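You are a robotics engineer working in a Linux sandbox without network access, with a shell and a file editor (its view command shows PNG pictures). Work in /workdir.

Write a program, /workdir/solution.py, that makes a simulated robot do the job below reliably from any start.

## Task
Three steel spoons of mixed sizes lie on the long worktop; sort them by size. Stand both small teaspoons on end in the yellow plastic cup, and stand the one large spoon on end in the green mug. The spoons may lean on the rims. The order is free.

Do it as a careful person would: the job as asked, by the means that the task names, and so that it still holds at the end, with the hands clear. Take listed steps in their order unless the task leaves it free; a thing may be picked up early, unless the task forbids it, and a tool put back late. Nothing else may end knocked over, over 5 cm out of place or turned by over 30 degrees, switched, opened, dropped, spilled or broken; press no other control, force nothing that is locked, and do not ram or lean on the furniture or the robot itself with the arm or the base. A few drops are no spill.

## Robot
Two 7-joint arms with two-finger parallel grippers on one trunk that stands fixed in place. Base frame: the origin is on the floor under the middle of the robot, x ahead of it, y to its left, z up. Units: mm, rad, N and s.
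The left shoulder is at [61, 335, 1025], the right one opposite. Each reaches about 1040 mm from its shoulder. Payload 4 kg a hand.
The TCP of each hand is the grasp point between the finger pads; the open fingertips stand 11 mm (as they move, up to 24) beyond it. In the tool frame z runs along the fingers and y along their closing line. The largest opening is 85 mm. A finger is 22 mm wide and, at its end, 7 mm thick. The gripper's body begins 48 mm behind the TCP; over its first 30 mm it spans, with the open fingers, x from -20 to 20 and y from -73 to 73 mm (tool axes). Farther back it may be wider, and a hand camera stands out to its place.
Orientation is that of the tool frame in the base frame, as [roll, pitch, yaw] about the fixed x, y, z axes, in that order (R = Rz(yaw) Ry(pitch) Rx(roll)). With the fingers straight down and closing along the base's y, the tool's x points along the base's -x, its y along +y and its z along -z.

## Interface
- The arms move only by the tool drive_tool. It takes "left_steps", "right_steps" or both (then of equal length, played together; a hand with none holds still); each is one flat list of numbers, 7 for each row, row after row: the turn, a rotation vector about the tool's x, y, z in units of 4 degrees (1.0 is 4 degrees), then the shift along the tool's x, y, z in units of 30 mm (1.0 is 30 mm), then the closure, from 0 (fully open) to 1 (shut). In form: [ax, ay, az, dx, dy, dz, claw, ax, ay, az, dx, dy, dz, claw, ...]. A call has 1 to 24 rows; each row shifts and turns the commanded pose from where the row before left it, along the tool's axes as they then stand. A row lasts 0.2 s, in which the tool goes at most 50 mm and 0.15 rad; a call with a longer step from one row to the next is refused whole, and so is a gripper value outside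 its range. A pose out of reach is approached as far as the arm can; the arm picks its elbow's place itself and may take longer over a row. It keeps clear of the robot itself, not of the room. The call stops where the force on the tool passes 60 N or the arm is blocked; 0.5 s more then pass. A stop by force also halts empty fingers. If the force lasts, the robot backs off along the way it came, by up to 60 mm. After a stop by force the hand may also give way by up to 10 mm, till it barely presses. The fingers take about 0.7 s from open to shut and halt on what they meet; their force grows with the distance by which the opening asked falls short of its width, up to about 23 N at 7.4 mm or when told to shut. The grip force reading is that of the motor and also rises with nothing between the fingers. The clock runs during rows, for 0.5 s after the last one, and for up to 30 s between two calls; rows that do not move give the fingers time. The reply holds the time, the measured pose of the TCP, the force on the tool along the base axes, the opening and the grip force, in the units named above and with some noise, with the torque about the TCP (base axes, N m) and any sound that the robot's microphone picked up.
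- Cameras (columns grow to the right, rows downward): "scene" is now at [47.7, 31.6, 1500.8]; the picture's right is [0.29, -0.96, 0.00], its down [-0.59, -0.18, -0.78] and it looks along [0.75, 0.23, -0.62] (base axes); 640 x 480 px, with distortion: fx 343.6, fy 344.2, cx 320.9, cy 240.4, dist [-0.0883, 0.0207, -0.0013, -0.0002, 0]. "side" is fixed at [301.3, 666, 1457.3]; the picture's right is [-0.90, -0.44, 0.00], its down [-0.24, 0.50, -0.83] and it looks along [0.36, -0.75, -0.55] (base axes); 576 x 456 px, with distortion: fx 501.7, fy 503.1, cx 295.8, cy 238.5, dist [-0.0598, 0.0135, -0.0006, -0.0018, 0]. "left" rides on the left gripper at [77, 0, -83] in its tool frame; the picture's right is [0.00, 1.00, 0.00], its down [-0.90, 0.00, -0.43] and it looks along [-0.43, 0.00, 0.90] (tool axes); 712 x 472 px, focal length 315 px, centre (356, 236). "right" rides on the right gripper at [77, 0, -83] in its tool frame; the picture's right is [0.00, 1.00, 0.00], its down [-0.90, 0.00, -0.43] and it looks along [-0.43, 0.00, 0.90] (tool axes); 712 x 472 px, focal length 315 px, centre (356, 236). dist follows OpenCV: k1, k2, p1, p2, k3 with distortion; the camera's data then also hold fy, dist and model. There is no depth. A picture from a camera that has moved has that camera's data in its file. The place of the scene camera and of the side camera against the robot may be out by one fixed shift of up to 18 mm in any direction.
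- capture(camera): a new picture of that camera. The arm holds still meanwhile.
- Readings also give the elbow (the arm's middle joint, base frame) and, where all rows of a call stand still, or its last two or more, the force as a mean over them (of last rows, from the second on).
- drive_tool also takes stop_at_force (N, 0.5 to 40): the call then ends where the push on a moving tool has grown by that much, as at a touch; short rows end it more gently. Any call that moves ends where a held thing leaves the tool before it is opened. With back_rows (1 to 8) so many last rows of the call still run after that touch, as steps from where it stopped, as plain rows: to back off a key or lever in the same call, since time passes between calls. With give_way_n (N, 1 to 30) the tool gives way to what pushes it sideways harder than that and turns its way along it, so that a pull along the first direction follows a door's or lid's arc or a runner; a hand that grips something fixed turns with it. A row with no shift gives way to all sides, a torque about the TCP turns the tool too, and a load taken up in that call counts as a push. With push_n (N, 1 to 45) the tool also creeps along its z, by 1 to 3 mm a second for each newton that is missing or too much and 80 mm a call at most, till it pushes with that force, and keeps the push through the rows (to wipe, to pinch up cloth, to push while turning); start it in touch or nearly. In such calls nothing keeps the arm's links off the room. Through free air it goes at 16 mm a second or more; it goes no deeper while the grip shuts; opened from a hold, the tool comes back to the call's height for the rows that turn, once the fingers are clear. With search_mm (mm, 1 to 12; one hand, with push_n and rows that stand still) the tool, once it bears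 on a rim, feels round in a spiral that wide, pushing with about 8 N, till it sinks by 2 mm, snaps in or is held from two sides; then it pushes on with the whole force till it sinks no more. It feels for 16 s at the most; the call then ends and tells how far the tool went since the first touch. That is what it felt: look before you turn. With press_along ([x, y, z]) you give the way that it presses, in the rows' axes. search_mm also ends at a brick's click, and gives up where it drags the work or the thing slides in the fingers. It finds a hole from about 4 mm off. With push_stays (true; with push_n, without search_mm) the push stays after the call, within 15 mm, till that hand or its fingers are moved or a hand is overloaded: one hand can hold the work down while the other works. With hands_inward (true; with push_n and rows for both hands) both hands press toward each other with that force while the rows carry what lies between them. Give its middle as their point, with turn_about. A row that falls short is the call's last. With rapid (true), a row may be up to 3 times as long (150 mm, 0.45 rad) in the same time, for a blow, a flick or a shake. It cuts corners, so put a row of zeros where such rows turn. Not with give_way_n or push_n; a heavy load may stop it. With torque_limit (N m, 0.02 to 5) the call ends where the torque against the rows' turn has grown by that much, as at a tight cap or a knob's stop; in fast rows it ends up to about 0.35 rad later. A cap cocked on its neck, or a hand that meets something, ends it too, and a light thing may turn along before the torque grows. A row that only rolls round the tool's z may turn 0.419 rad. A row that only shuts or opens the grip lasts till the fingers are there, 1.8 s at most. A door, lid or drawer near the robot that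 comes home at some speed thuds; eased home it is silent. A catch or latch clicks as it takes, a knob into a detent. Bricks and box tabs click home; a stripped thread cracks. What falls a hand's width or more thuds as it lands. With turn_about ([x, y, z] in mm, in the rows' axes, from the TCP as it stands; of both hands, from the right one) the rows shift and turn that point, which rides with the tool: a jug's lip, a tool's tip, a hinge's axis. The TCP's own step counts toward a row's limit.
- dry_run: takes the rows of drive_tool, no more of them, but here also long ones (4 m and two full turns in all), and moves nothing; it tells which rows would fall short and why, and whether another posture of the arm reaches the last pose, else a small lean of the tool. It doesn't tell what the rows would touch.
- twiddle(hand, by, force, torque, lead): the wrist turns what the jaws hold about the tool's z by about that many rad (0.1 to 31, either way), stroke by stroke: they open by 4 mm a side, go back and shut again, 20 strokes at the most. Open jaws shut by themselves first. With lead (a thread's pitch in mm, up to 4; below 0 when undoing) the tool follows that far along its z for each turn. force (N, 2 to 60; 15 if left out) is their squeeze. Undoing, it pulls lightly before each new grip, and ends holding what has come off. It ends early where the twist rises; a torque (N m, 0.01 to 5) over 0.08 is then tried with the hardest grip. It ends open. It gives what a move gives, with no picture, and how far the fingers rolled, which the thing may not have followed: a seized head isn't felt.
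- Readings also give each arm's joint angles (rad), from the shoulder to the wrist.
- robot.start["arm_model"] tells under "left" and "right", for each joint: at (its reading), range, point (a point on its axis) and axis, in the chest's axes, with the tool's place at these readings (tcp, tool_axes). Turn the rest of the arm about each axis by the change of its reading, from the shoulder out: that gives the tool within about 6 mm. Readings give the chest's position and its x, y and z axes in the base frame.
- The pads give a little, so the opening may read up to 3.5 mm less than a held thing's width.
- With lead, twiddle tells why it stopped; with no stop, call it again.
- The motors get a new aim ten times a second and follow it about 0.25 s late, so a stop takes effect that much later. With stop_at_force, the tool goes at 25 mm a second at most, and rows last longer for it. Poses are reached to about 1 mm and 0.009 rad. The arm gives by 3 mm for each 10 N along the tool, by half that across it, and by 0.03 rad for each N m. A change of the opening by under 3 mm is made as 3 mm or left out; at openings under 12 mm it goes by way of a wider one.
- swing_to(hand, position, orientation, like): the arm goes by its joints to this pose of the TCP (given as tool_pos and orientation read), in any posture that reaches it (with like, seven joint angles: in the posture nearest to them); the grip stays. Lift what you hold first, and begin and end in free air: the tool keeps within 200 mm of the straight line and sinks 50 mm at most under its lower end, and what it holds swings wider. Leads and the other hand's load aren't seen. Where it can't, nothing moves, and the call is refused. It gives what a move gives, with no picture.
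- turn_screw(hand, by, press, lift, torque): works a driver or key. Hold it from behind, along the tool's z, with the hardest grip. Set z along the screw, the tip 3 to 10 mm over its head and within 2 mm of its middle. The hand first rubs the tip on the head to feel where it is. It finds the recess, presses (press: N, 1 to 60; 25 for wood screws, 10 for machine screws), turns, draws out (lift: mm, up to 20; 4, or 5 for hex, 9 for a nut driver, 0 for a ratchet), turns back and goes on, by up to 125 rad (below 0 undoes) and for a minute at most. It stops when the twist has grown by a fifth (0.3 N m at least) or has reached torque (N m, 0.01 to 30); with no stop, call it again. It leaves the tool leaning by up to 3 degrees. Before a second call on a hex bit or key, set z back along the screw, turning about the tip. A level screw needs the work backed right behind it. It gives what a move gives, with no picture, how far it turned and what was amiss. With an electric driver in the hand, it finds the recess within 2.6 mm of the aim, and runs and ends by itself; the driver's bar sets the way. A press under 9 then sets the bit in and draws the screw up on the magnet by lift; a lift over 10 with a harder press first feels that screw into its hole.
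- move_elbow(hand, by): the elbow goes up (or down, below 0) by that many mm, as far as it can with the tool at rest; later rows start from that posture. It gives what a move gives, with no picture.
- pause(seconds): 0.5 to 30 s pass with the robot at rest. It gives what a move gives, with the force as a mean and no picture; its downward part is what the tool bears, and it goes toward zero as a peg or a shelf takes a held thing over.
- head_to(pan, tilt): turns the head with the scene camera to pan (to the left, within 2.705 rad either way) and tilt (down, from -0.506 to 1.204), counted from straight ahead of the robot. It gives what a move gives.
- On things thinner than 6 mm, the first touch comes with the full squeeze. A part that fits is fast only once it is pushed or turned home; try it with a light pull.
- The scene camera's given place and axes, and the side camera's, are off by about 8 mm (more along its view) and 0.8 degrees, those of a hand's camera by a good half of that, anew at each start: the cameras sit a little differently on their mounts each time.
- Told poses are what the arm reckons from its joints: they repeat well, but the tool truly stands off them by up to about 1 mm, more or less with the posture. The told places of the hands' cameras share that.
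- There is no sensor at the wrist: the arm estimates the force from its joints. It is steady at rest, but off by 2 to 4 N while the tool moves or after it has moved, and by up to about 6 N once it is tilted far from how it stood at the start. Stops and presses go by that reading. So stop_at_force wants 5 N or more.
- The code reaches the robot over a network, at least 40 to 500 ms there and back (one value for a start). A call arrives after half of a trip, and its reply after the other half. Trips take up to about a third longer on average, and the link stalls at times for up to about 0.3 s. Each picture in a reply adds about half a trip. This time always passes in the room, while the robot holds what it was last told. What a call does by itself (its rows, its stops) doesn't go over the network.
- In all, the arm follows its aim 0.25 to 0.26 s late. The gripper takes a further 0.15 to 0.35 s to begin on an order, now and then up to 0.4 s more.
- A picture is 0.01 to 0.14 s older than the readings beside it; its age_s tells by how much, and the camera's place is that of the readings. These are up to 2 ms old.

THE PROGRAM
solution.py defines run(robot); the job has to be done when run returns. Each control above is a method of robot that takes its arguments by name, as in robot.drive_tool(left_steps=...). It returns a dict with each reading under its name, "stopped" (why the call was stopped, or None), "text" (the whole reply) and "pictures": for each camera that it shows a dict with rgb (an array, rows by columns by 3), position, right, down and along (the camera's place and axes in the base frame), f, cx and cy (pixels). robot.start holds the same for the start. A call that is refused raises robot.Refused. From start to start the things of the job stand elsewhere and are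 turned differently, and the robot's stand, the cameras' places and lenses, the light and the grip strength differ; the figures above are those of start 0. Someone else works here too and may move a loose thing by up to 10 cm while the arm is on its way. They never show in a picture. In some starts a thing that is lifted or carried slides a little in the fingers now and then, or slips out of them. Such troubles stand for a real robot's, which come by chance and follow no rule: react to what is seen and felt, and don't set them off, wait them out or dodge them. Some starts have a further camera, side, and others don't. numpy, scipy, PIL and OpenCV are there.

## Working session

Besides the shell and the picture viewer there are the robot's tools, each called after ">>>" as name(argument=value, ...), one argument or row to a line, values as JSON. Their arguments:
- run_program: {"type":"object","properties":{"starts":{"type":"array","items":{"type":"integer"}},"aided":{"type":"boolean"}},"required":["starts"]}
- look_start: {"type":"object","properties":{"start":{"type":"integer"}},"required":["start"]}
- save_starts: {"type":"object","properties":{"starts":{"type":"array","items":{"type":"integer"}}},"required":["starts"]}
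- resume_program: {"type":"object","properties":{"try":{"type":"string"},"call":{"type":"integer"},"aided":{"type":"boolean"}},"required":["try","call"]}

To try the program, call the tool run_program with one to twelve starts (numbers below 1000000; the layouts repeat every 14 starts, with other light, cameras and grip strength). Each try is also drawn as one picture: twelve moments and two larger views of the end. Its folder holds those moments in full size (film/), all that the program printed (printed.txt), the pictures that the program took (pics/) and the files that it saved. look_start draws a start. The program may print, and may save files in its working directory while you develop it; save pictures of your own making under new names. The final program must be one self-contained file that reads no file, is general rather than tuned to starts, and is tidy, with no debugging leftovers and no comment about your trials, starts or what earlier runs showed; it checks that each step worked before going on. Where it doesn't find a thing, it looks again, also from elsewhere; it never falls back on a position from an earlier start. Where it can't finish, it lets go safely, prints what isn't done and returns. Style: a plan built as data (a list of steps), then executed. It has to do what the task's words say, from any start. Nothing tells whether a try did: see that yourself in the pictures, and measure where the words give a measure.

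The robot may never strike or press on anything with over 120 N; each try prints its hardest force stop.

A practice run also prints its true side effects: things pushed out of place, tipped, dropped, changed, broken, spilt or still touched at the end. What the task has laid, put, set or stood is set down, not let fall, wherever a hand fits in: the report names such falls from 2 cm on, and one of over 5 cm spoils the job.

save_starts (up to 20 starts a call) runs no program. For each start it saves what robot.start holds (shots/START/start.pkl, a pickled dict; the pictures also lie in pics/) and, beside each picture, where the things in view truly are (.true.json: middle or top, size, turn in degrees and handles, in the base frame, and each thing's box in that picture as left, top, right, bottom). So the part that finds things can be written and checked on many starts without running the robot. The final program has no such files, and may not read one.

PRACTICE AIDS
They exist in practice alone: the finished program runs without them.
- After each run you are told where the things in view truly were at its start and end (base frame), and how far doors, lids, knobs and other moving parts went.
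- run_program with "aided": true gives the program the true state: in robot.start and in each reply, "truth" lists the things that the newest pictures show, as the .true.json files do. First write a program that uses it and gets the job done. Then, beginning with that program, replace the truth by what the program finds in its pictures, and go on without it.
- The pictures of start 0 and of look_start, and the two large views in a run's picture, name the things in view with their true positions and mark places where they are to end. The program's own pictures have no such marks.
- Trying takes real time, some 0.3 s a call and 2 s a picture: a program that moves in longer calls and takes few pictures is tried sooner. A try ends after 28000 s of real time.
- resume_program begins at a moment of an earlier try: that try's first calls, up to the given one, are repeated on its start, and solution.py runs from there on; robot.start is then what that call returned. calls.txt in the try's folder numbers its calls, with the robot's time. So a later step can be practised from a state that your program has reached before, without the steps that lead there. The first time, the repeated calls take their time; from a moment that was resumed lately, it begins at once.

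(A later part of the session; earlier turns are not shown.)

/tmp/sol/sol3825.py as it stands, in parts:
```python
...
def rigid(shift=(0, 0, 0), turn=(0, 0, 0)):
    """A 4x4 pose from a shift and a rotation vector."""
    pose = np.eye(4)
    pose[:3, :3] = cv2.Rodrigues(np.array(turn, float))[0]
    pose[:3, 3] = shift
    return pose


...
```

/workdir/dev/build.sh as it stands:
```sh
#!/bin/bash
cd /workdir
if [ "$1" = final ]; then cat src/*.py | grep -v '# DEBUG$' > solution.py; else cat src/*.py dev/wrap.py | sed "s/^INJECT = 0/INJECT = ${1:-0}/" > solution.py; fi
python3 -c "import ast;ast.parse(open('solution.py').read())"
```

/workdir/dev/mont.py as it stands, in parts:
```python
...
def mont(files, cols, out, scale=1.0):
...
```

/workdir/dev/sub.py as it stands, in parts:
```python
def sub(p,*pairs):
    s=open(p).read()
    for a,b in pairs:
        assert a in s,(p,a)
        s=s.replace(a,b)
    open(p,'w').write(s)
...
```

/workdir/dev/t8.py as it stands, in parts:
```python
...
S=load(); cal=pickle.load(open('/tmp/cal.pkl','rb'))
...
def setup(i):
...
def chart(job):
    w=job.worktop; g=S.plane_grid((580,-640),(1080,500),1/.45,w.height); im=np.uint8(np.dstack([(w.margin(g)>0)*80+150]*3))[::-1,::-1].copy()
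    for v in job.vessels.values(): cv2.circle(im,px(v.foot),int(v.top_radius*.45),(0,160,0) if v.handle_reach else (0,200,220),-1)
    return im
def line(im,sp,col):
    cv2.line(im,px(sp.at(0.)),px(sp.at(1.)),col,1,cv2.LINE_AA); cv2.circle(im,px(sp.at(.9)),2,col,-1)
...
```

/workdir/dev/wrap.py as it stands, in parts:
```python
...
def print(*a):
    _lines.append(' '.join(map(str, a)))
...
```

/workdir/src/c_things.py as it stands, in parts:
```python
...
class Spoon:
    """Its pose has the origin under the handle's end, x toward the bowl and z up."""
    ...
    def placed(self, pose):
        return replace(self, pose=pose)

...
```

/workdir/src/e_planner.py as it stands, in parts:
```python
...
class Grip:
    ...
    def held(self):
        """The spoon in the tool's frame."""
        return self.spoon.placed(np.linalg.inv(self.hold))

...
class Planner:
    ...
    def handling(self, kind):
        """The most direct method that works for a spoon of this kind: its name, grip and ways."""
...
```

```bash
cd /workdir && cat src/e_planner.py
```

```text
# ---------------------------------------------------------------- planning

PICK_OPENING = 24.0
# Where the fingers' rear corner meets the handle, as a fraction of the spoon's length.
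STAND_GRIP = {"teaspoon": 0.25, "large spoon": 0.38}
SHIFT_GRIP = 0.5
LEAST_GAP = 6.0
CARRY_STEP = 30.0


def ramp(value):
    return np.clip(value, 0, 1)


def hold_on(spoon, fraction, tilt, roll=0.0):
    """The tool over a spoon's handle, its lowest finger corner on the worktop.

    A tilt above 0 points the fingers toward the bowl; the camera is always on top.
    """
    hold = rigid(turn=(roll, 0, 0)) @ tool_pose((0, 0, 0), 0 if tilt >= 0 else np.pi, abs(tilt))
    lift = abs(np.sin(roll)) * (PICK_OPENING / 2 + 7)
    return shifted(hold, [fraction * spoon.length, 0, lift] - apply(hold, REAR_CORNER))


def touch_on(spoon, fraction, azimuth, tilt):
    """The tool with its lowest finger corner just over a point of a spoon."""
    hold = tool_pose((0, 0, 0), azimuth, tilt)
    return shifted(hold, spoon.length * np.array([fraction, 0, 0.11]) - apply(hold, REAR_CORNER))


@dataclass
class Grip:
    """A way to take a lying spoon: hold is the tool's pose in the spoon's frame."""
    arm: Arm
    spoon: Spoon
    hold: np.ndarray

    @property
    def pose(self):
        return self.spoon.pose @ self.hold

    @property
    def held(self):
        """The spoon in the tool's frame."""
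        return self.spoon.placed(np.linalg.inv(self.hold))

    def raised(self, height):
        """The pose over the grip, drawn toward the shoulder to stay in reach."""
        inward = unit((self.arm.shoulder - self.pose[:3, 3]) * [1, 1, 0])
        return shifted(self.pose, UP * height + inward * 0.42 * max(0, height - 30))

    def approach(self):
        return [self.raised(height) for height in (210, 120, 70, 30, 0)]

    def skimming(self, turn):
        """The tool turned like that, the spoon's middle in its place and just off the worktop."""
        held = self.held
        lowest = apply(turn, np.r_[held.hull, FINGER_CORNERS])[:, 2].min()
        clearance = 10 + 10 * abs((turn @ held.pose)[2, 0])
        x, y, _ = self.spoon.at(0.5) - apply(turn, held.at(0.5))
        return shifted(turn, (x, y, self.spoon.pose[2, 3] + clearance - lowest))


@dataclass
class Way:
    """The tool's poses for a move: to a vessel that it enters at an azimuth, or to a new place."""
    low: list
    high: list = field(default_factory=list)
    azimuth: float = 0.0
    laid: Spoon = None


class Routes:
    """The least risky ways from the first of some turns, over a lattice of turns, places and heights."""
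    STEP = 20.0

    def __init__(self, planner, grip, turns, first=0, shift=np.zeros(3), levels=(0, 24)):
        low = np.floor((np.minimum(shift, 0)[:2] - (160, 240)) / self.STEP)
        high = np.ceil((np.maximum(shift, 0)[:2] + (140, 240)) / self.STEP)
        spans = [self.STEP * np.arange(a, b + 1) for a, b in zip(low, high)]
        shifts = np.stack(np.meshgrid(*spans, levels, indexing="ij"), axis=-1)
        self.poses = np.array([np.tile(turn, (*shifts.shape[:3], 1, 1)) for turn in turns])
        self.poses[..., :3, 3] += shifts
        self.risk = np.full(self.poses.shape[:4], np.inf)
        reached = grip.arm.reaches(self.poses, spare=2)
        self.risk[reached] = planner.risk(grip, self.poses[reached])
        self.total = np.full(self.risk.shape, np.inf)
        self.total[(first, *(-low).astype(int), 0)] = 0
        while True:
            better = np.minimum(self.total, ndimage.minimum_filter(self.total, 3) + self.risk)
            if np.array_equal(better, self.total):
                break
            self.total = better

    def best(self, extra, count):
        """The ways to the few nodes where the risk so far and this further risk are least."""
        totals = (self.total + extra).ravel()
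        for node in np.argsort(totals)[:count]:
            if np.isfinite(totals[node]):
                yield self.way_to(np.unravel_index(node, self.total.shape))

    def way_to(self, node):
        way = [self.poses[node]]
        while self.total[node] > 0:
            near = np.array(list(itertools.product(
                *(range(max(i - 1, 0), min(i + 2, n)) for i, n in zip(node, self.total.shape)))))
            node = tuple(near[np.argmin(self.total[tuple(near.T)] + 0.1 * np.abs(near - node).sum(axis=1))])
            way.append(self.poses[node])
        return way[::-1]


class Planner:
    """Chooses grips and ways that are in reach and keep clear of everything known."""

    def __init__(self, arms, worktop, vessels, lying):
        self.arms, self.worktop, self.vessels, self.lying = arms, worktop, vessels, lying
        self.barred = []

    def room(self, points, *ignored):
        """Each point's distance from the nearest vessel or lying spoon, but for those ignored."""
        return np.min([thing.gap(points) for thing in (*self.vessels.values(), *self.lying)
                       if not any(thing is other for other in ignored)], axis=0)

    def gaps(self, arm, poses, target=None, held=None, entering=None):
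        """At each pose, how near the hand and a spoon in it come to anything but the target."""
        balls, radii, body = apply_all(poses, HAND_BALLS[:, :3]), HAND_BALLS[:, 3], np.s_[:, FINGER_BALLS:]
        other_hand = apply(station(OTHER[arm.hand], *PARKING), HAND_BALLS[FINGER_BALLS - 2:, :3])
        gaps = [(balls[..., 2] - self.worktop.height - radii)[body], (self.worktop.gap(balls) - radii)[body],
                self.room(balls, target, entering) - radii]
        gaps += [np.linalg.norm(balls - ball, axis=-1) - radii - 70 for ball in other_hand]
        if entering:
            gaps.append((entering.gap(balls, bare=True) - radii)[body])
        if held:
            gaps.append(self.room(apply_all(poses, held.hull), target, entering))
        return np.min([gap.min(axis=1) for gap in gaps], axis=0)

    def open_way(self, arm, poses, spare=0.0, least=LEAST_GAP, **context):
        return arm.reaches(poses, spare).all() and self.gaps(arm, poses, **context).min() > least

    def exposure(self, grip, poses):
        """How bad a slip would be at each pose, by where the spoon would land and topple to."""
        worktop, length = self.worktop, grip.spoon.length
        end, tip = np.moveaxis(apply_all(poses, grip.held.at(np.array([0.0, 1.0]))), -2, 0)
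        height = np.maximum((end + tip)[..., 2] / 2 - worktop.height, 20)
        scatter, back = 10 + 0.35 * height, (end - tip) * [1, 1, 0]
        back /= np.linalg.norm(back, axis=-1, keepdims=True) + 1e-9
        along = 0.3 * (height[..., None] - 20) + length * np.array([0, 0.2, 0.4, 0.7, 1])
        landed = tip[..., None, :] + along[..., None] * back[..., None, :]
        landed[..., 2] = worktop.height
        middle = landed[..., 2, :]
        far = np.min([np.linalg.norm(middle - arm.shoulder, axis=-1) for arm in self.arms.values()], axis=0)
        return (1 + height / 60 + 3 * ramp((far - 780) / 140)
                + 12 * ramp(1 - worktop.depth(middle) / (45 + 2 * scatter)) ** 2
                + 12 * ramp(1 - worktop.depth(tip) / (45 + scatter)) ** 2
                + 10 * ramp(1 - worktop.clearing(landed) / (25 + scatter[..., None])).mean(axis=-1)
                + 3 * ramp(1 - self.room(landed, grip.spoon).min(axis=-1) / (20 + scatter / 2)))

    def risk(self, grip, poses):
        """The cost of passing each pose; no more of the spoon may come near things than lies so now."""
        hulls = apply_all([grip.pose, *poses], grip.held.hull)
        room = np.minimum(self.room(hulls, grip.spoon), self.worktop.gap(hulls))
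        tight, gaps = (room < LEAST_GAP).sum(axis=1), self.gaps(grip.arm, poses, grip.spoon)
        nearness = 6 * ramp(1 - np.minimum(gaps, room[1:].min(axis=1)) / 30) + 3 * tight[1:]
        return np.where((gaps > LEAST_GAP) & (tight[1:] <= tight[0]),
                        self.exposure(grip, poses) + nearness, np.inf)

    def workable(self, grip, target, spare=0.0):
        return (not any(arm is grip.arm and distance(pose, grip.pose) < 10
                        and np.linalg.norm(turn_between(pose, grip.pose)) < 0.06 for arm, pose in self.barred)
                and self.open_way(grip.arm, grip.approach(), spare, target=target)
                and grip.arm.posture(grip.approach()[0]) is not None)

    def entries(self, arm, held, least=LEAST_GAP):
        """Azimuths at which a held spoon can be stood, with the poses over the rim and standing."""
        vessel = self.vessels[held.kind]
        x, y, _ = vessel.foot - arm.shoulder
        azimuths = np.arctan2(y, x) + rad([0, 15, -15, 30, -30, 45, -45, 60, -60])
        for azimuth in sorted(azimuths, key=vessel.handle_in_the_way):
            for lean in rad([14, 6]):
                poses = vessel.entry(held, azimuth, lean)
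                if self.open_way(arm, poses, least=least, entering=vessel):
                    yield azimuth, *poses
                    break

    def stand_grips(self, spoon, target=None, tilts=(20, 15, 26, 10, 32), spare=0.0):
        """Grips from which a spoon can be stood in its vessel, the best first."""
        for tilt in rad(tilts):
            hold = hold_on(spoon, STAND_GRIP[spoon.kind], tilt)
            for arm in sorted(self.arms.values(), key=lambda arm: arm.stretch(spoon.pose @ hold)):
                grip = Grip(arm, spoon, hold)
                if self.workable(grip, target or spoon, spare) and any(self.entries(arm, grip.held)):
                    yield grip

    def stand_ways(self, grip):
        """Ways to the vessel: low while the spoon is turned upright, then up and over the rim."""
        held, vessel = grip.held, self.vessels[grip.spoon.kind]
        entries = list(self.entries(grip.arm, held))[:5]
        for long_way, (azimuth, over, _) in itertools.product((False, True), entries):
            turns = [grip.skimming(turn) for turn in (grip.pose, *glide(grip.pose, over, np.inf, long_way=long_way))]
            if len(turns) > 45:
                continue
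            routes = Routes(self, grip, turns, shift=vessel.foot - grip.spoon.at(0.5))
            ends, tops = routes.poses[-1], self.beside(vessel, over, routes.poses[-1])
            extra = np.full(routes.total.shape, np.inf)
            extra[-1] = 5 * routes.risk[-1] + self.leg(grip, ends, tops) + self.leg(grip, tops, over)
            for low in routes.best(extra, 150):
                top = self.beside(vessel, over, low[-1])
                if (self.open_way(grip.arm, glide(low[-1], top), target=grip.spoon, held=held)
                        and self.open_way(grip.arm, glide(top, over), target=grip.spoon, held=held, entering=vessel)):
                    yield Way(low, [top, over], azimuth)
                    break

    @staticmethod
    def beside(vessel, over, starts):
        """Where the tool, coming from each start, has risen high enough to cross the rim."""
        offset = (starts - over)[..., :2, 3]
        tops = over + 0 * starts
        tops[..., :2, 3] += offset * ramp((vessel.top_radius + 40) / np.linalg.norm(offset, axis=-1, keepdims=True))
        return tops

    def leg(self, grip, starts, ends):
        """The exposure along straight moves that do not turn."""
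        rows = 1 + np.linalg.norm((ends - starts)[..., :3, 3], axis=-1) / CARRY_STEP
        return rows * np.mean([self.exposure(grip, starts + (ends - starts) * part)
                               for part in (0.2, 0.5, 0.8)], axis=0)

    def shift_grips(self, spoon):
        """Grips by the middle of the handle, for a spoon that has to be laid anew first."""
        leans = sorted(itertools.product(range(-45, 46, 9), (0, 8, -8, 16, -16)),
                       key=lambda lean: abs(lean[0]) + 3 * abs(lean[1]))
        for tilt, roll in rad(leans):
            hold = hold_on(spoon, SHIFT_GRIP + 0.1 * (tilt < 0), tilt, roll)
            for arm in self.arms.values():
                if self.workable(Grip(arm, spoon, hold), spoon, spare=6):
                    yield Grip(arm, spoon, hold)

    def shift_ways(self, grip):
        """Low ways to a place where the spoon lies right for being stood in its vessel."""
        spoon, yaws = grip.spoon, rad(np.arange(-160, 161, 8))
        turns = [grip.skimming(rigid(turn=UP * yaw) @ grip.pose) for yaw in yaws]
        for way in self.free_places(grip, Routes(self, grip, turns, first=len(yaws) // 2),
                                    hold_on(spoon, STAND_GRIP[spoon.kind], rad(20))):
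            if any(self.stand_grips(way.laid, spoon, tilts=(20,), spare=20)):
                yield way

    def drag_grips(self, spoon):
        """A fingertip on its bowl or handle, for a spoon that the fingers cannot get round."""
        options = list(itertools.product((BOWL_BOTTOM[0], 0.15), rad(range(0, 360, 15)), rad(range(0, 61, 12))))
        ranked = []
        for arm in self.arms.values():
            grips = [Grip(arm, spoon, touch_on(spoon, *option)) for option in options]
            gaps = self.gaps(arm, [grip.pose for grip in grips], spoon)
            ranked += zip(np.dot(options, (-15, 0, 8)) - np.minimum(gaps, 25), grips)
        for _, grip in sorted(ranked, key=lambda pair: pair[0]):
            if self.workable(grip, spoon, spare=6):
                yield grip

    def drag_ways(self, grip):
        """Ways along the worktop to a place where the spoon can be taken from above."""
        return self.free_places(grip, Routes(self, grip, [grip.pose], levels=[0]),
                                hold_on(grip.spoon, SHIFT_GRIP, 0))

    def free_places(self, grip, routes, next_hold):
        """The routes that leave the spoon clear of everything, and in reach for the next hold."""
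        spoon, places = grip.spoon, routes.poses @ grip.held.pose
        places[..., 2, 3] = self.worktop.height
        hulls = apply_all(places, spoon.shape(HULL))
        suits = (np.any([arm.reaches(places @ next_hold, 25) for arm in self.arms.values()], axis=0)
                 & grip.arm.reaches(places @ grip.hold, 10)
                 & (self.worktop.margin(hulls).min(axis=-1) > 25) & (self.room(hulls, spoon).min(axis=-1) > 30))
        suits[..., 1:] = False
        for low in routes.best(np.where(suits, 12 * routes.risk, np.inf), 300):
            pose = low[-1] @ grip.held.pose
            laid = spoon.placed(shifted(pose, UP * (self.worktop.height - pose[2, 3])))
            if len(low) > 2 and self.open_way(grip.arm, Grip(grip.arm, laid, grip.hold).approach(), target=spoon):
                yield Way(low, laid=laid)

    def handling(self, kind):
        """The most direct method that works for a spoon of this kind: its name, grip and ways."""
        methods = {"stand": (self.stand_grips, self.stand_ways, 3),
                   "shift": (self.shift_grips, self.shift_ways, 8),
                   "drag": (self.drag_grips, self.drag_ways, 40)}
        for method, (grips, ways, tries) in methods.items():
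            for spoon in (spoon for spoon in self.lying if spoon.kind == kind):
                for grip in itertools.islice(grips(spoon), tries):
                    if any(ways(grip)):
                        return method, grip, ways
        return None, None, None
```

```bash
cd /workdir && cat src/f_job.py; cat dev/wrap.py
```

```text
# ---------------------------------------------------------------- the job

COUNT = {"teaspoon": 2, "large spoon": 1}
WORK_AREA = (500, -800), (1100, 800)
TRAVEL_HEIGHT = 250.0
FIRM_SQUEEZE, DRAG_FORCE = 12.0, 10.0
ATTEMPTS = 10

PLAN = [("survey",), ("stand", "teaspoon", 1), ("stand", "teaspoon", 2), ("stand", "large spoon", 1),
        ("survey",), ("stand", "large spoon", 1), ("stand", "teaspoon", 1), ("stand", "teaspoon", 2)]
ERRANDS = {
    "stand": [("watch",), ("approach",), ("aim", 70), ("choose_way",), ("aim", 18), ("pinch",), ("check_hold",),
              ("carry",), ("hover",), ("align",), ("lower",), ("release",), ("confirm",)],
    "shift": [("approach",), ("aim", 70), ("choose_way",), ("aim", 18), ("pinch",),
              ("carry",), ("lay",), ("aim", 70), ("rise",)],
    "drag": [("approach",), ("aim", 120), ("choose_way",), ("aim", 50), ("drag",), ("rise",), ("look_round",)],
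}


def execute(actor, steps):
    for name, *arguments in steps:
        getattr(actor, name)(*arguments)


class Errand:
    """The steps that take one spoon to its vessel, or to a better place on the worktop."""

    def __init__(self, job, grip, ways):
        self.job, self.planner, self.grip, self.ways, self.arm = job, job.planner, grip, ways, grip.arm
        self.watcher, self.vessel = job.arms[OTHER[grip.arm.hand]], job.vessels[grip.spoon.kind]
        self.backdrop = self.way = self.held = self.pinched_width = self.lost_at = None
        self.trail = []

    def look(self):
        return self.arm.look().read(self.job.worktop, self.job.vessels.values())

    def find_vessel(self):
        """The idle hand looks whether the vessel was moved; returns its view, and how far."""
        view, before = self.watcher.look(), self.vessel.foot
        self.vessel.locate([view], self.job.worktop.height, least_share=0.55)
        return view, np.linalg.norm(self.vessel.foot - before)

    def watch(self):
        """Picture the vessel beforehand, to tell later what has come to it."""
        self.backdrop, _ = self.find_vessel()

    def approach(self):
        self.arm.travel(self.grip.approach()[0])
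        self.arm.grip(PICK_OPENING)

    def aim(self, height):
        """Go over the spoon and look whether it lies as expected."""
        self.arm.move(self.grip.raised(height))
        seen = fit_spoon([self.look()], self.grip.spoon, (7, 5, 0, 0, 0, 0.07))
        print("AIM", height, round(seen.score, 2), (seen.at(0.5) - self.grip.spoon.at(0.5)).round(1))  # DEBUG
        if seen.score < EXPECTED_SPOON:
            raise Mishap("the spoon is not where it was")
        if seen.score > SURE_SPOON:
            self.grip.spoon.pose = seen.pose

    def choose_way(self):
        for way in itertools.islice(self.ways(self.grip), 10):
            if self.arm.can_follow(through([self.grip.pose, *way.low, *way.high])):
                self.way = way
                print("WAY", len(way.low), np.degrees(way.azimuth).round(), way.low[-1][:3, 3].round())  # DEBUG
                return
        raise Trouble("the arm cannot move the spoon from this grip")

    def pinch(self):
        self.arm.move(self.grip.raised(5), step=5)
        if self.arm.feel(shifted(self.grip.pose, -3 * UP), 1.0, 6) > 6:
            raise Trouble("a finger met something above the worktop")
        self.arm.grip(0)
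        if self.arm.squeeze < FIRM_SQUEEZE:
            print("WEAK", self.arm.squeeze)  # DEBUG
            self.arm.grip(PICK_OPENING)
            self.arm.move(shifted(self.arm.pose, 2 * UP))
            self.arm.grip(0)
        print("PINCH", self.arm.width, self.arm.squeeze)  # DEBUG
        if not self.arm.holding:
            raise Trouble("the fingers closed on nothing")
        self.held = self.grip.spoon.placed(np.linalg.inv(self.arm.pose) @ self.grip.spoon.pose)
        self.held.pose[1, 3] = self.grip.held.pose[1, 3]
        self.pinched_width, self.trail = self.arm.width, [self.arm.pose]

    def in_hand(self):
        return self.held.placed(self.arm.pose @ self.held.pose)

    def check_hold(self):
        score = fit_spoon([self.look()], self.in_hand(), (4, 2, 0, 0, 0, 0.03)).score
        print("HOLD", round(score, 2))  # DEBUG
        if score < EXPECTED_SPOON:
            raise Trouble("the spoon is not in the fingers as planned")

    def take_along(self, poses, step):
        self.arm.follow(through([self.arm.pose, *poses], step, 0.145))
        self.trail += poses
        if not self.arm.holding:
            raise Mishap("the spoon slipped out")

    def carry(self):
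        self.take_along(self.way.low[:1], 4)
        self.take_along(self.way.low[1:], CARRY_STEP)

    def entry(self, start):
        """The poses over the rim and standing, for the spoon and the vessel as they are now."""
        entries = sorted(self.planner.entries(self.arm, self.held, least=0),
                         key=lambda entry: abs(wrap(entry[0] - self.way.azimuth)))
        for azimuth, over, standing in entries:
            if self.planner.open_way(self.arm, glide(start, over), spare=-5, least=0,
                                     target=self.grip.spoon, entering=self.vessel):
                self.way.azimuth = azimuth
                return over, standing
        raise Trouble(f"the {self.vessel.name} cannot be reached")

    def hover(self):
        top, over = self.way.high
        if self.find_vessel()[1]:
            top = shifted(self.arm.pose, UP * (top - self.arm.pose)[2, 3])
            over, _ = self.entry(top)
        self.take_along([top, over], CARRY_STEP)

    def align(self):
        """See how the spoon hangs by now, and put its tip over the vessel's middle."""
        fraction = STAND_GRIP[self.held.kind] + 0.04
        for _ in range(3):
            spoon = self.in_hand()
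            if self.arm.width < 0.5 * self.pinched_width:
                spoon = rolled_on_edge(self.arm.look().read(self.job.worktop), spoon, fraction)
                self.pinched_width = self.arm.width
            view, _ = self.find_vessel()
            change = view.change(self.backdrop) * ~self.vessel.silhouette(view, self.vessel.foot, spare=3)
            spoon = hanging_spoon(view, change, spoon, fraction, self.arm.pose[:3, 1])
            self.held.pose = np.linalg.inv(self.arm.pose) @ spoon.pose
            over, _ = self.entry(self.arm.pose)
            if distance(self.arm.pose, over) < 5:
                return
            self.take_along([over], 12)

    def lower(self):
        _, standing = self.entry(self.arm.pose)
        self.take_along([shifted(standing, UP * 35)], 14)
        short = self.arm.feel(standing, 4, 7)
        print("LOWER", round(short, 1), self.arm.width)  # DEBUG
        if not self.arm.holding:
            raise Mishap("the spoon slipped out")
        if short > 22 or self.find_vessel()[1] > 25:
            raise Mishap(f"the spoon did not get into the {self.vessel.name}")

    def release(self):
        self.arm.grip(20)
        self.job.lying[:] = [spoon for spoon in self.job.lying if spoon is not self.grip.spoon]
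        self.vessel.holds.append(self.way.azimuth)
        self.trail = []
        self.withdraw()

    def confirm(self):
        score, azimuth = self.vessel.new_handle(self.find_vessel()[0], self.backdrop)
        print("CONFIRM", round(score, 2), np.degrees(azimuth).round())  # DEBUG
        if score < NEW_HANDLE:
            raise Mishap(f"no new spoon shows in the {self.vessel.name}")

    def lay(self):
        self.grip.spoon.pose = self.way.laid.pose
        self.arm.feel(shifted(self.grip.pose, -UP), 1.5, 6)
        self.arm.grip(PICK_OPENING)
        self.trail = []

    def drag(self):
        self.arm.grip(0)
        self.arm.move(self.grip.pose, step=10)
        self.arm.press_down([self.arm.pose] * 10, DRAG_FORCE)
        sunk = (self.arm.pose - self.way.low[0])[:3, 3]
        print("SUNK", sunk, self.arm.readings[self.arm.hand + "_wrist_force"])  # DEBUG
        self.arm.press_down(through([shifted(pose, sunk) for pose in self.way.low], 15), DRAG_FORCE)
        self.grip.spoon.pose = self.way.laid.pose
        self.arm.move(self.grip.raised(30))

    def rise(self):
        self.arm.move(self.grip.approach()[0])
        self.arm.park()

    def look_round(self):
        self.job.survey()

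    def withdraw(self):
        """Draw the fingers straight back, then go up and to the parking pose."""
        back = self.arm.pose @ rigid((0, 0, -70))
        rise = max(self.job.worktop.height + TRAVEL_HEIGHT - back[2, 3], 0)
        inward = unit((self.arm.shoulder - back[:3, 3]) * [1, 1, 0])
        self.arm.move(back, shifted(back, (UP + 0.4 * inward) * rise), step=15)
        self.arm.park()

    def abandon(self):
        """Lay a spoon that is still held back where it came from, and take the hand away."""
        if self.trail:
            if self.arm.holding:
                with contextlib.suppress(Trouble):
                    self.arm.move(*self.trail[:0:-1], shifted(self.trail[0], UP * 2), step=CARRY_STEP)
            self.lost_at = self.in_hand().at(1.0)
        self.arm.grip(PICK_OPENING)
        if not self.arm.parked:
            with contextlib.suppress(Trouble):
                self.withdraw()
        self.arm.park()

    def look_in_vessel(self):
        """Count a spoon that was lost over its vessel as standing, if a new handle shows there."""
        if self.backdrop and self.lost_at is not None and self.vessel.gap(self.lost_at * [1, 1, 0]) < 25:
            score, azimuth = self.vessel.new_handle(self.find_vessel()[0], self.backdrop)
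            print("FELL IN?", round(score, 2))  # DEBUG
            if score > NEW_HANDLE:
                self.vessel.holds.append(azimuth)


class Job:
    """What is known of the room, and the steps of the plan."""

    def __init__(self, robot):
        readings, self.mounts = dict(robot.start), {hand: np.eye(4) for hand in SIDE}
        self.arms = {hand: Arm(robot, hand, readings, self.mounts) for hand in SIDE}
        self.vessels, self.lying = vessels(), []
        self.worktop = self.planner = self.first_views = self.first_spoons = None

    def park(self):
        for arm in self.arms.values():
            arm.park()

    def tour(self, spots):
        """Pictures from each hand in turn at these spots, and at its parking pose."""
        self.park()
        views = []
        for arm in self.arms.values():
            for pose in (station(arm.hand, *spot) for spot in (*spots, PARKING)):
                balls = apply(pose, HAND_BALLS[:, :3])
                if spots is SURVEY or min(self.worktop.gap(balls) - HAND_BALLS[:, 3]) > LEAST_GAP:
                    arm.travel(pose)
                    views.append(arm.look())
            arm.park()
        return views

    def survey(self):
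        """Find the vessels and the lying spoons; what is missing is looked for again from elsewhere."""
        views = self.tour(SURVEY)
        if self.worktop is None:
            self.worktop = Worktop(views, calibrate(views, self.mounts))
            self.planner = Planner(self.arms, self.worktop, self.vessels, self.lying)
        for vessel in self.vessels.values():
            if not (vessel.locate(views, self.worktop.height)
                    or vessel.locate(self.tour(SECOND_SURVEY), self.worktop.height, least_share=0.55)):
                raise Trouble(f"the {vessel.name} was not seen standing")
        self.vessels["large spoon"].find_handle(views)
        found = []
        for evidence in self.evidence(views):
            found = distinct(found + find_spoons(evidence, self.worktop, *WORK_AREA))
            print("SURVEY", [(s.kind[:3] + "F" * s.face_down, *s.at(0.5)[:2].round().astype(int).tolist(), round(float(s.score), 2)) for s in found])  # DEBUG
            self.take_stock(found)
            if not any(self.missing(kind, SURE_SPOON) for kind in COUNT):
                break
        if self.first_views is None:
            self.first_views, self.first_spoons = views, [replace(spoon) for spoon in self.lying]

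    def evidence(self, views):
        """Views to search: these, what has changed in them since the start, and further ones."""
        room = self.worktop, self.vessels.values()
        yield [view.read(*room) for view in views]
        if self.first_views:
            yield [view.read(*room, first, self.first_spoons) for view, first in zip(views, self.first_views)]
        yield [view.read(*room) for view in self.tour(SECOND_SURVEY)]

    def take_stock(self, found):
        """Keep as many spoons as there are; one that plainly lies there is not in a vessel."""
        self.lying.clear()
        for kind, count in COUNT.items():
            holds = self.vessels[kind].holds
            spoons = [spoon for rank, spoon in enumerate(spoon for spoon in found if spoon.kind == kind)
                      if rank < (count if spoon.score > PLAIN_SPOON else count - len(holds))]
            del holds[count - len(spoons):]
            self.lying += spoons

    def missing(self, kind, least_score):
        seen = sum(spoon.kind == kind and spoon.score > least_score for spoon in self.lying)
        return seen + len(self.vessels[kind].holds) < COUNT[kind]

    def stand(self, kind, count):
        """Work on till that many spoons of this kind stand in their vessel, or no way is left."""
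        for _ in range(ATTEMPTS):
            if len(self.vessels[kind].holds) >= count:
                return
            method, grip, ways = self.planner.handling(kind)
            if method is None:
                return
            print("PLAN", kind, method, grip.arm.hand, grip.spoon.at(0.5).round(), np.degrees(np.arcsin(grip.hold[:2, 2])).round())  # DEBUG
            errand, pose = Errand(self, grip, ways), grip.pose
            try:
                execute(errand, ERRANDS[method])
            except Trouble as trouble:
                print(f"Trying again with a {kind}: {trouble}.")
                if not isinstance(trouble, Mishap):
                    self.planner.barred.append((grip.arm, pose))
                errand.abandon()
                self.survey()
                if self.missing(kind, FAINT_SPOON):
                    errand.look_in_vessel()

    def report(self):
        for kind, count in COUNT.items():
            vessel = self.vessels[kind]
            outcome = "Done" if len(vessel.holds) == count else "Not done"
            print(f"{outcome}: {len(vessel.holds)} of {count} {kind}(s) in the {vessel.name}.")


def run(robot):
    job = Job(robot)
    try:
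        execute(job, PLAN)
    except Trouble as trouble:
        print(f"Giving up: {trouble}.")
        with contextlib.suppress(Trouble):
            job.park()
    job.report()


INJECT = 0
_run, _print, _lines = run, print, []
def print(*a):
    _lines.append(' '.join(map(str, a)))
def run(robot):
    import pickle, sys, time, traceback, random
    np.set_printoptions(precision=1, suppress=True, linewidth=200)
    log = []
    rng = random.Random(int(np.asarray(robot.start['pictures']['scene']['rgb']).sum()))
    state = dict(left=INJECT, errand=None, at=None)
    class Spy:
        Refused = robot.Refused
        start = robot.start
        def __getattr__(self, name):
            def call(**kw):
                f = sys._getframe(1); stack = []; job = errand = None
                while f:
                    if f.f_code.co_qualname.startswith('Job.'):
                        stack.append(f.f_code.co_name); job = f.f_locals.get('self', job)
                    if f.f_code.co_qualname.startswith('Errand.'):
                        stack.append(f.f_code.co_name); errand = f.f_locals.get('self', errand)
                    f = f.f_back
                drop = False
                if INJECT and name == 'drive_tool' and 'take_along' in stack and errand.way.high and state['left']:
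                    if state['errand'] is not errand:
                        n = len(through([errand.grip.pose, *errand.way.low], 30, 0.145)) + 10
                        state.update(errand=errand, at=n - rng.randint(0, 18) if rng.random() < 0.7 else 999)
                    key = errand.arm.hand + '_steps'; rows = np.reshape(kw[key], (-1, 7))
                    if state['at'] < len(rows):
                        k = max(state['at'], 0); rows = rows[:k + 3]; rows[k:, 6] = 0.8
                        robot.drive_tool(**{key: rows.ravel().tolist()})
                        kw = {key: [0, 0, 0, 0, 0, 0, 1] * 2}; drop = True; state['left'] -= 1
                    state['at'] -= len(rows)
                r = getattr(robot, name)(**kw)
                if drop:
                    r = dict(r, stopped='the held thing left the tool (injected)')
                    print('INJECTED', stack[1], errand.in_hand().at(1.0), np.round(r[errand.arm.hand + '_tool_pos']))
                extra = {}
                if job is not None and name == 'capture':
                    held = errand and errand.held
                    extra = dict(mounts={k: v.copy() for k, v in job.mounts.items()}, height=job.worktop and job.worktop.height,
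                                 held=held and (held.kind, held.pose.copy()), lying=[(s.kind, s.pose.copy()) for s in job.lying],
                                 hand=errand and errand.arm.hand,
                                 feet={k: v.foot for k, v in job.vessels.items()}, holds={k: list(v.holds) for k, v in job.vessels.items()},
                                 poses={h: a.pose for h, a in job.arms.items()}, widths={h: a.width for h, a in job.arms.items()})
                log.append(dict(name=name, kw=kw, reply=r, stack=stack, **extra))
                return r
            return call
    try:
        _run(Spy())
    finally:
        pickle.dump(log, open('log.pkl', 'wb'))
        open('debug.txt', 'w').write('\n'.join(_lines) + '\n')
        _print(' | '.join(l[:70] for l in _lines if l.startswith(('Not done', 'Giving'))), sum(l.startswith('Trying') for l in _lines), 'retries')
```

```bash
cd /workdir && dev/build.sh && cat dev/common.py dev/t8.py dev/sub.py dev/show.py dev/calls.py && ls runs | tail -40; python3 -m pyflakes --version; python3 --version
```

```text
import pickle,glob,sys,json,time
import numpy as np, cv2
sys.path.insert(0,'/workdir/dev')
from mont import mont
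def load(parts='abcdefgh'):
    src=''.join(open(f).read() for f in sorted(glob.glob('/workdir/src/[%s]_*.py'%parts)))
    import os,importlib
    os.makedirs('/tmp/sol',exist_ok=True); name=f'sol{os.getpid()}'; open(f'/tmp/sol/{name}.py','w').write(src)
    sys.path.insert(0,'/tmp/sol'); return importlib.import_module(name)
def survey(S,i):
    log=pickle.load(open(glob.glob(f'/workdir/runs/00[56]_start{i}/log.pkl')[0],'rb'))
    mounts={h:np.eye(4) for h in S.SIDE}
    views=[S.View(h,r['pictures'][h],mounts) for _,h,r,_ in log]
    truth={}
    for _,h,r,_ in log:
        for t in r['truth']: truth[tuple(t['centre'])]=t
    return views,mounts,list(truth.values())
np.set_printoptions(precision=2,suppress=True,linewidth=200)
def surveys(S,run):
    """every survey in a run: views, mounts, height, truth"""
    log=pickle.load(open(f'/workdir/runs/{run}/log.pkl','rb'))
    last=[e for e in log if e['name']=='capture'][-1]; mounts=last['mounts']; out=[]; cur=[]
    for e in log+[dict(name='capture',stack=[])]:
        if e['name']!='capture': continue
        if 'survey' in e['stack'] : cur.append(e)
        elif cur:
            truth={}
            for c in cur:
                for t in c['reply'].get('truth',[]): truth[tuple(t['centre'])]=t
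            out.append(([S.View(c['kw']['camera'],c['reply']['pictures'][c['kw']['camera']],mounts) for c in cur],mounts,last['height'],list(truth.values()))); cur=[]
    return out
from common import *
import itertools,io,contextlib,os
S=load(); cal=pickle.load(open('/tmp/cal.pkl','rb'))
class R: pass
def setup(i):
    r=R(); r.start=pickle.load(open(f'shots/{i}/start.pkl','rb'))
    job=S.Job(r)
    views,mounts,truth=survey(S,i); z,m=cal[i]; mounts.update(m)
    job.worktop=S.Worktop(views,z); job.planner=S.Planner(job.arms,job.worktop,job.vessels,job.lying)
    for v in job.vessels.values():
        with contextlib.redirect_stdout(io.StringIO()): v.locate(views,z)
        if v.handle_reach: v.find_handle(views)
    for t in truth:
        if 'spoon' in t['name']:
            k='teaspoon' if t['size'][0]<150 else 'large spoon'
            job.lying.append(S.Spoon(k,S.rigid([*t['centre'][:2],z],S.UP*np.radians(t['yaw']))@S.rigid((-S.LENGTH[k]/2,0,0))))
    return job
def px(p): return tuple(np.int32([(500-p[1])*.45,(1080-p[0])*.45]).tolist())
def chart(job):
    w=job.worktop; g=S.plane_grid((580,-640),(1080,500),1/.45,w.height); im=np.uint8(np.dstack([(w.margin(g)>0)*80+150]*3))[::-1,::-1].copy()
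    for v in job.vessels.values(): cv2.circle(im,px(v.foot),int(v.top_radius*.45),(0,160,0) if v.handle_reach else (0,200,220),-1)
    return im
def line(im,sp,col):
    cv2.line(im,px(sp.at(0.)),px(sp.at(1.)),col,1,cv2.LINE_AA); cv2.circle(im,px(sp.at(.9)),2,col,-1)
if __name__=='__main__':
  ims=[]
  for i in range(14):
    job=setup(i); o=f'{i}'; im=chart(job)
    for kind in ('teaspoon','teaspoon','large spoon'):
        for _ in range(3):
            t=time.time()
            g,ready=job.planner.handling(kind)
            if g is None: o+=' NOGRIP'; break
            o+=f' | {kind[:3]} {g.arm.hand[0]} {np.degrees(np.arcsin(g.hold[:2,2])).round().astype(int)} {time.time()-t:.0f}s'
            way=next((job.planner.deliveries if ready else job.planner.shifts)(g))
            for k,p in enumerate(way.low+way.high):
                sp=S.Spoon(kind,p@g.held.pose); h=min(1,(sp.at(.5)[2]-790)/110)
                if k%2==0 or k>len(way.low)-2: line(im,sp,(int(255*(1-h)),0 if ready else 170,int(255*h)))
            line(im,g.spoon,(0,0,0)); o+=f' n{len(way.low)}'
            if not ready: o+=' shift'; g.spoon.pose=way.laid.pose
            else: job.lying[:]=[s for s in job.lying if s is not g.spoon]; job.vessels[kind].holds.append(way.azimuth); break
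    print(o); ims.append(im)
  mont(ims,3,'v/a.png',1.0)
def sub(p,*pairs):
    s=open(p).read()
    for a,b in pairs:
        assert a in s,(p,a)
        s=s.replace(a,b)
    open(p,'w').write(s)
def between(p,a,b,new):
    s=open(p).read(); i=s.index(a); j=s.index(b,i) if b else len(s)
    open(p,'w').write(s[:i]+new+s[j:])
import sys,pickle,numpy as np,cv2
# show.py run out cols scale filter [indices]
run,out,cols,scale,flt=sys.argv[1:6]; cols=int(cols); scale=float(scale)
log=pickle.load(open(f'/workdir/runs/{run}/log.pkl','rb'))
caps=[(i,e) for i,e in enumerate(log) if e['name']=='capture' and (flt=='all' or any(f in e['stack'] for f in flt.split(',')))]
if len(sys.argv)>6:
    a,b=map(int,sys.argv[6].split(':')); caps=[(i,e) for i,e in caps if a<=i<b]
ims=[]
for i,e in caps:
    h=e['kw']['camera']; im=np.asarray(e['reply']['pictures'][h]['rgb'],np.uint8)[...,::-1].copy()
    im=cv2.resize(im,None,fx=scale,fy=scale,interpolation=cv2.INTER_AREA)
    cv2.putText(im,f"{i} {h} {e['stack'][0]}",(3,14),0,0.5,(0,0,255),1); ims.append(im)
while len(ims)%cols: ims.append(0*ims[0])
cv2.imwrite(f'/workdir/v/{out}.png',np.vstack([np.hstack(ims[k:k+cols]) for k in range(0,len(ims),cols)]))
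print(len(caps))
import sys,pickle,numpy as np
np.set_printoptions(precision=1,suppress=True,linewidth=200)
log=pickle.load(open(f'/workdir/runs/{sys.argv[1]}/log.pkl','rb'))
a,b=map(int,sys.argv[2].split(':')) if len(sys.argv)>2 else (0,9999)
for i,e in enumerate(log):
    if not a<=i<b: continue
    r=e['reply']; kw=e['kw']
    h=kw.get('hand') or kw.get('camera') or ('left' if 'left_steps' in kw else 'right')
    s=f"{i} {e['name'][:5]} {h[0]} {e['stack'][0] if e['stack'] else ''}"
    if h+'_tool_pos' in r: s+=f" t={r['clock']} n={len(kw.get(h+'_steps',[]))//7} p={np.round(r[h+'_tool_pos']).astype(int)} w={r[h+'_gripper_width']} g={r[h+'_gripper_force']} F={np.array(r[h+'_wrist_force'])}"
    if r.get('stopped'): s+=' STOP '+r['stopped'][:70]
    if 'sound' in r.get('text','').lower() or 'heard' in r.get('text','').lower(): s+=' SOUND '+str([l for l in r['text'].split('\n') if 'sound' in l.lower() or 'heard' in l.lower()])
    print(s)
005_start4
005_start5
005_start6
006_start10
006_start11
006_start12
006_start13
006_start7
006_start8
006_start9
007_start0
007_start1
008_start2
008_start3
008_start4
008_start5
008_start6
008_start7
009_start0
009_start2
010_start1
010_start10
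010_start11
010_start12
010_start13
010_start3
010_start4
010_start5
010_start6
010_start7
010_start8
010_start9
011_start14
011_start15
011_start17
011_start19
011_start22
011_start24
011_start26
011_start27
Python 3.13.15
python3.13: No module named pyflakes
```

```bash
cd /workdir && python3 - <<'E'
import sys; sys.path.insert(0,'dev')
from sub import *
sub('dev/t8.py',
("g,ready=job.planner.handling(kind)","method,g,ways=job.planner.handling(kind); ready=method=='stand'"),
("way=next((job.planner.deliveries if ready else job.planner.shifts)(g))","way=next(ways(g))"),
("o+=' shift';","o+=' '+method;"))
E
ls /tmp/cal.pkl; time python3 dev/t8.py
```

```text
/tmp/cal.pkl
0 | tea l [20  0] 1s n23 | tea l [0 0] 1s n3 shift | tea l [20  0] 1s n22 | lar r [-18   0] 0s n3 shift | lar l [20  0] 0s n25
1 | tea r [20  0] 2s n31 | tea l [0 0] 1s n7 shift | tea l [20  0] 1s n18 | lar r [-18   0] 0s n3 shift | lar l [20  0] 0s n27
2 | tea l [20  0] 1s n25 | tea r [20  0] 1s n24 | lar r [-18   8] 0s n3 shift | lar l [20  0] 1s n28
3 | tea l [20  0] 1s n33 | tea r [20  0] 1s n24 | lar r [20  0] 1s n28
4 | tea l [20  0] 1s n27 | tea r [20  0] 1s n24 | lar l [0 0] 0s n3 shift | lar l [20  0] 1s n28
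5 | tea r [20  0] 1s n25 | tea l [-9  0] 1s n7 shift | tea l [20  0] 1s n22 | lar r [20  0] 1s n25
6 | tea l [-9  0] 1s n10 shift | tea l [20  0] 1s n24 | tea r [-9  0] 0s n9 shift | tea r [20  0] 1s n25 | lar r [20  0] 1s n25
7 | tea l [20  0] 1s n26 | tea r [-18   0] 1s n7 shift | tea r [20  0] 1s n24 | lar r [20  0] 1s n28
8 | tea l [20  0] 1s n23 | tea r [0 0] 1s n8 shift | tea r [20  0] 1s n24 | lar r [0 0] 1s n3 shift | lar r [20  0] 1s n24
9 | tea r [20  0] 1s n24 | tea l [0 0] 1s n4 shift | tea l [20  0] 1s n22 | lar l [20  0] 1s n34
10 | tea l [20  0] 1s n25 | tea l [-9  0] 1s n10 shift | tea l [20  0] 1s n18 | lar l [0 8] 0s n3 shift | lar l [20  0] 0s n25
11 | tea r [10  0] 1s n15 | tea l [0 0] 1s n8 shift | tea l [20  0] 0s n18 | lar r [20  0] 1s n22
12 | tea l [0 0] 1s n7 shift | tea l [20  0] 1s n18 | tea r [0 0] 1s n9 shift | tea r [20  0] 1s n29 | lar l [20  0] 1s n33
13 | tea r [20  0] 1s n25 | tea l [0 0] 1s n5 shift | tea l [20  0] 1s n23 | lar l [-36   0] 0s n3 shift | lar r [20  0] 1s n24
real	1m57.123s
user	1m51.166s
sys	0m4.096s
```

View /workdir/v/a.png

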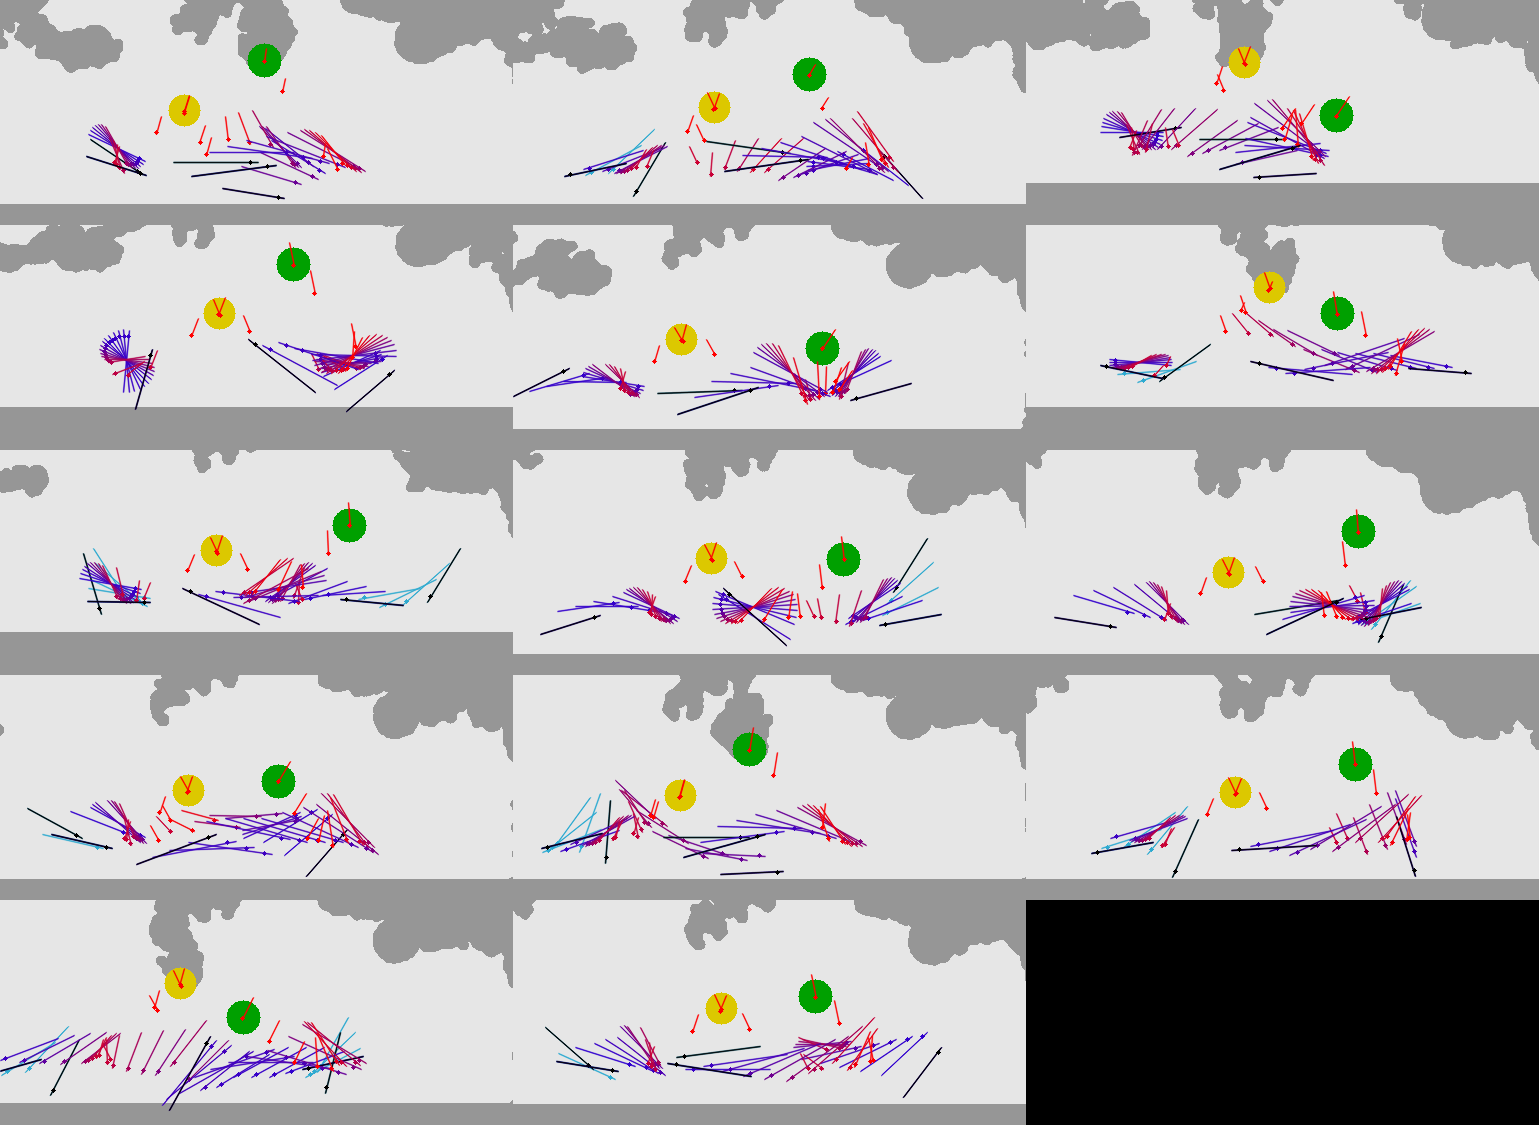

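```bash
cd /workdir && cat > dev/t24.py <<'E'
from t8 import *
import sys
cases=[(1,[(985,17,-175)]),(3,[(962,66,-170)]),(5,[(937,-35,170)]),(10,[(720,70,90),(687,9,90)]),(12,[(985,100,180)]),(13,[(1000,-50,160)]),(8,[(900,-150,180)]),(6,[(900,100,0)]),(7,[(860,0,180)]),(4,[(880,-20,150)]),(11,[(950,0,90)]),(9,[(620,0,0)])]
ims=[]
for i,ps in cases:
    job=setup(i); z=job.worktop.height; o=f'{i} {ps}'; im=chart(job)
    job.lying[:]=[S.Spoon('teaspoon',S.rigid([x,y,z],S.UP*np.radians(a))@S.rigid((-70,0,0))) for x,y,a in ps]
    kind='teaspoon'
    for _ in range(5):
        t=time.time()
        method,g,ways=job.planner.handling(kind)
        if g is None: o+=f' NOGRIP {time.time()-t:.0f}s'; [line(im,s,(0,0,255)) for s in job.lying]; break
        o+=f' | {method} {g.arm.hand[0]} {np.degrees(np.arcsin(g.hold[:2,2])).round().astype(int)} {time.time()-t:.0f}s'
        way=next(ways(g))
        if method!='stand':
          for k,p in enumerate(way.low):
            line(im,g.spoon.placed(p@g.held.pose),(255,0,0) if method=='drag' else (255,170,0))
        line(im,g.spoon,(0,0,0)); o+=f' n{len(way.low)}'
        if method!='stand': g.spoon.pose=way.laid.pose
        else: break
    print(o); ims.append(im)
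mont(ims,3,'v/a.png',1.0)
E
time python3 dev/t24.py
```

```text
1 [(985, 17, -175)] NOGRIP 0s
3 [(962, 66, -170)] NOGRIP 0s
5 [(937, -35, 170)] NOGRIP 0s
10 [(720, 70, 90), (687, 9, 90)] | stand r [20  0] 1s n27
12 [(985, 100, 180)] NOGRIP 0s
13 [(1000, -50, 160)] NOGRIP 0s
8 [(900, -150, 180)] | shift r [-36   6] 0s n13 | stand r [20  0] 0s n21
6 [(900, 100, 0)] NOGRIP 0s
7 [(860, 0, 180)] | drag r [-26 -49] 0s n16 | shift l [0 0] 0s n10 | stand l [20  0] 0s n22
4 [(880, -20, 150)] | shift l [-36   0] 0s n9 | stand r [20  0] 0s n31
11 [(950, 0, 90)] NOGRIP 0s
9 [(620, 0, 0)] | stand r [20  0] 1s n30
real	0m32.490s
user	0m30.974s
sys	0m2.526s
```

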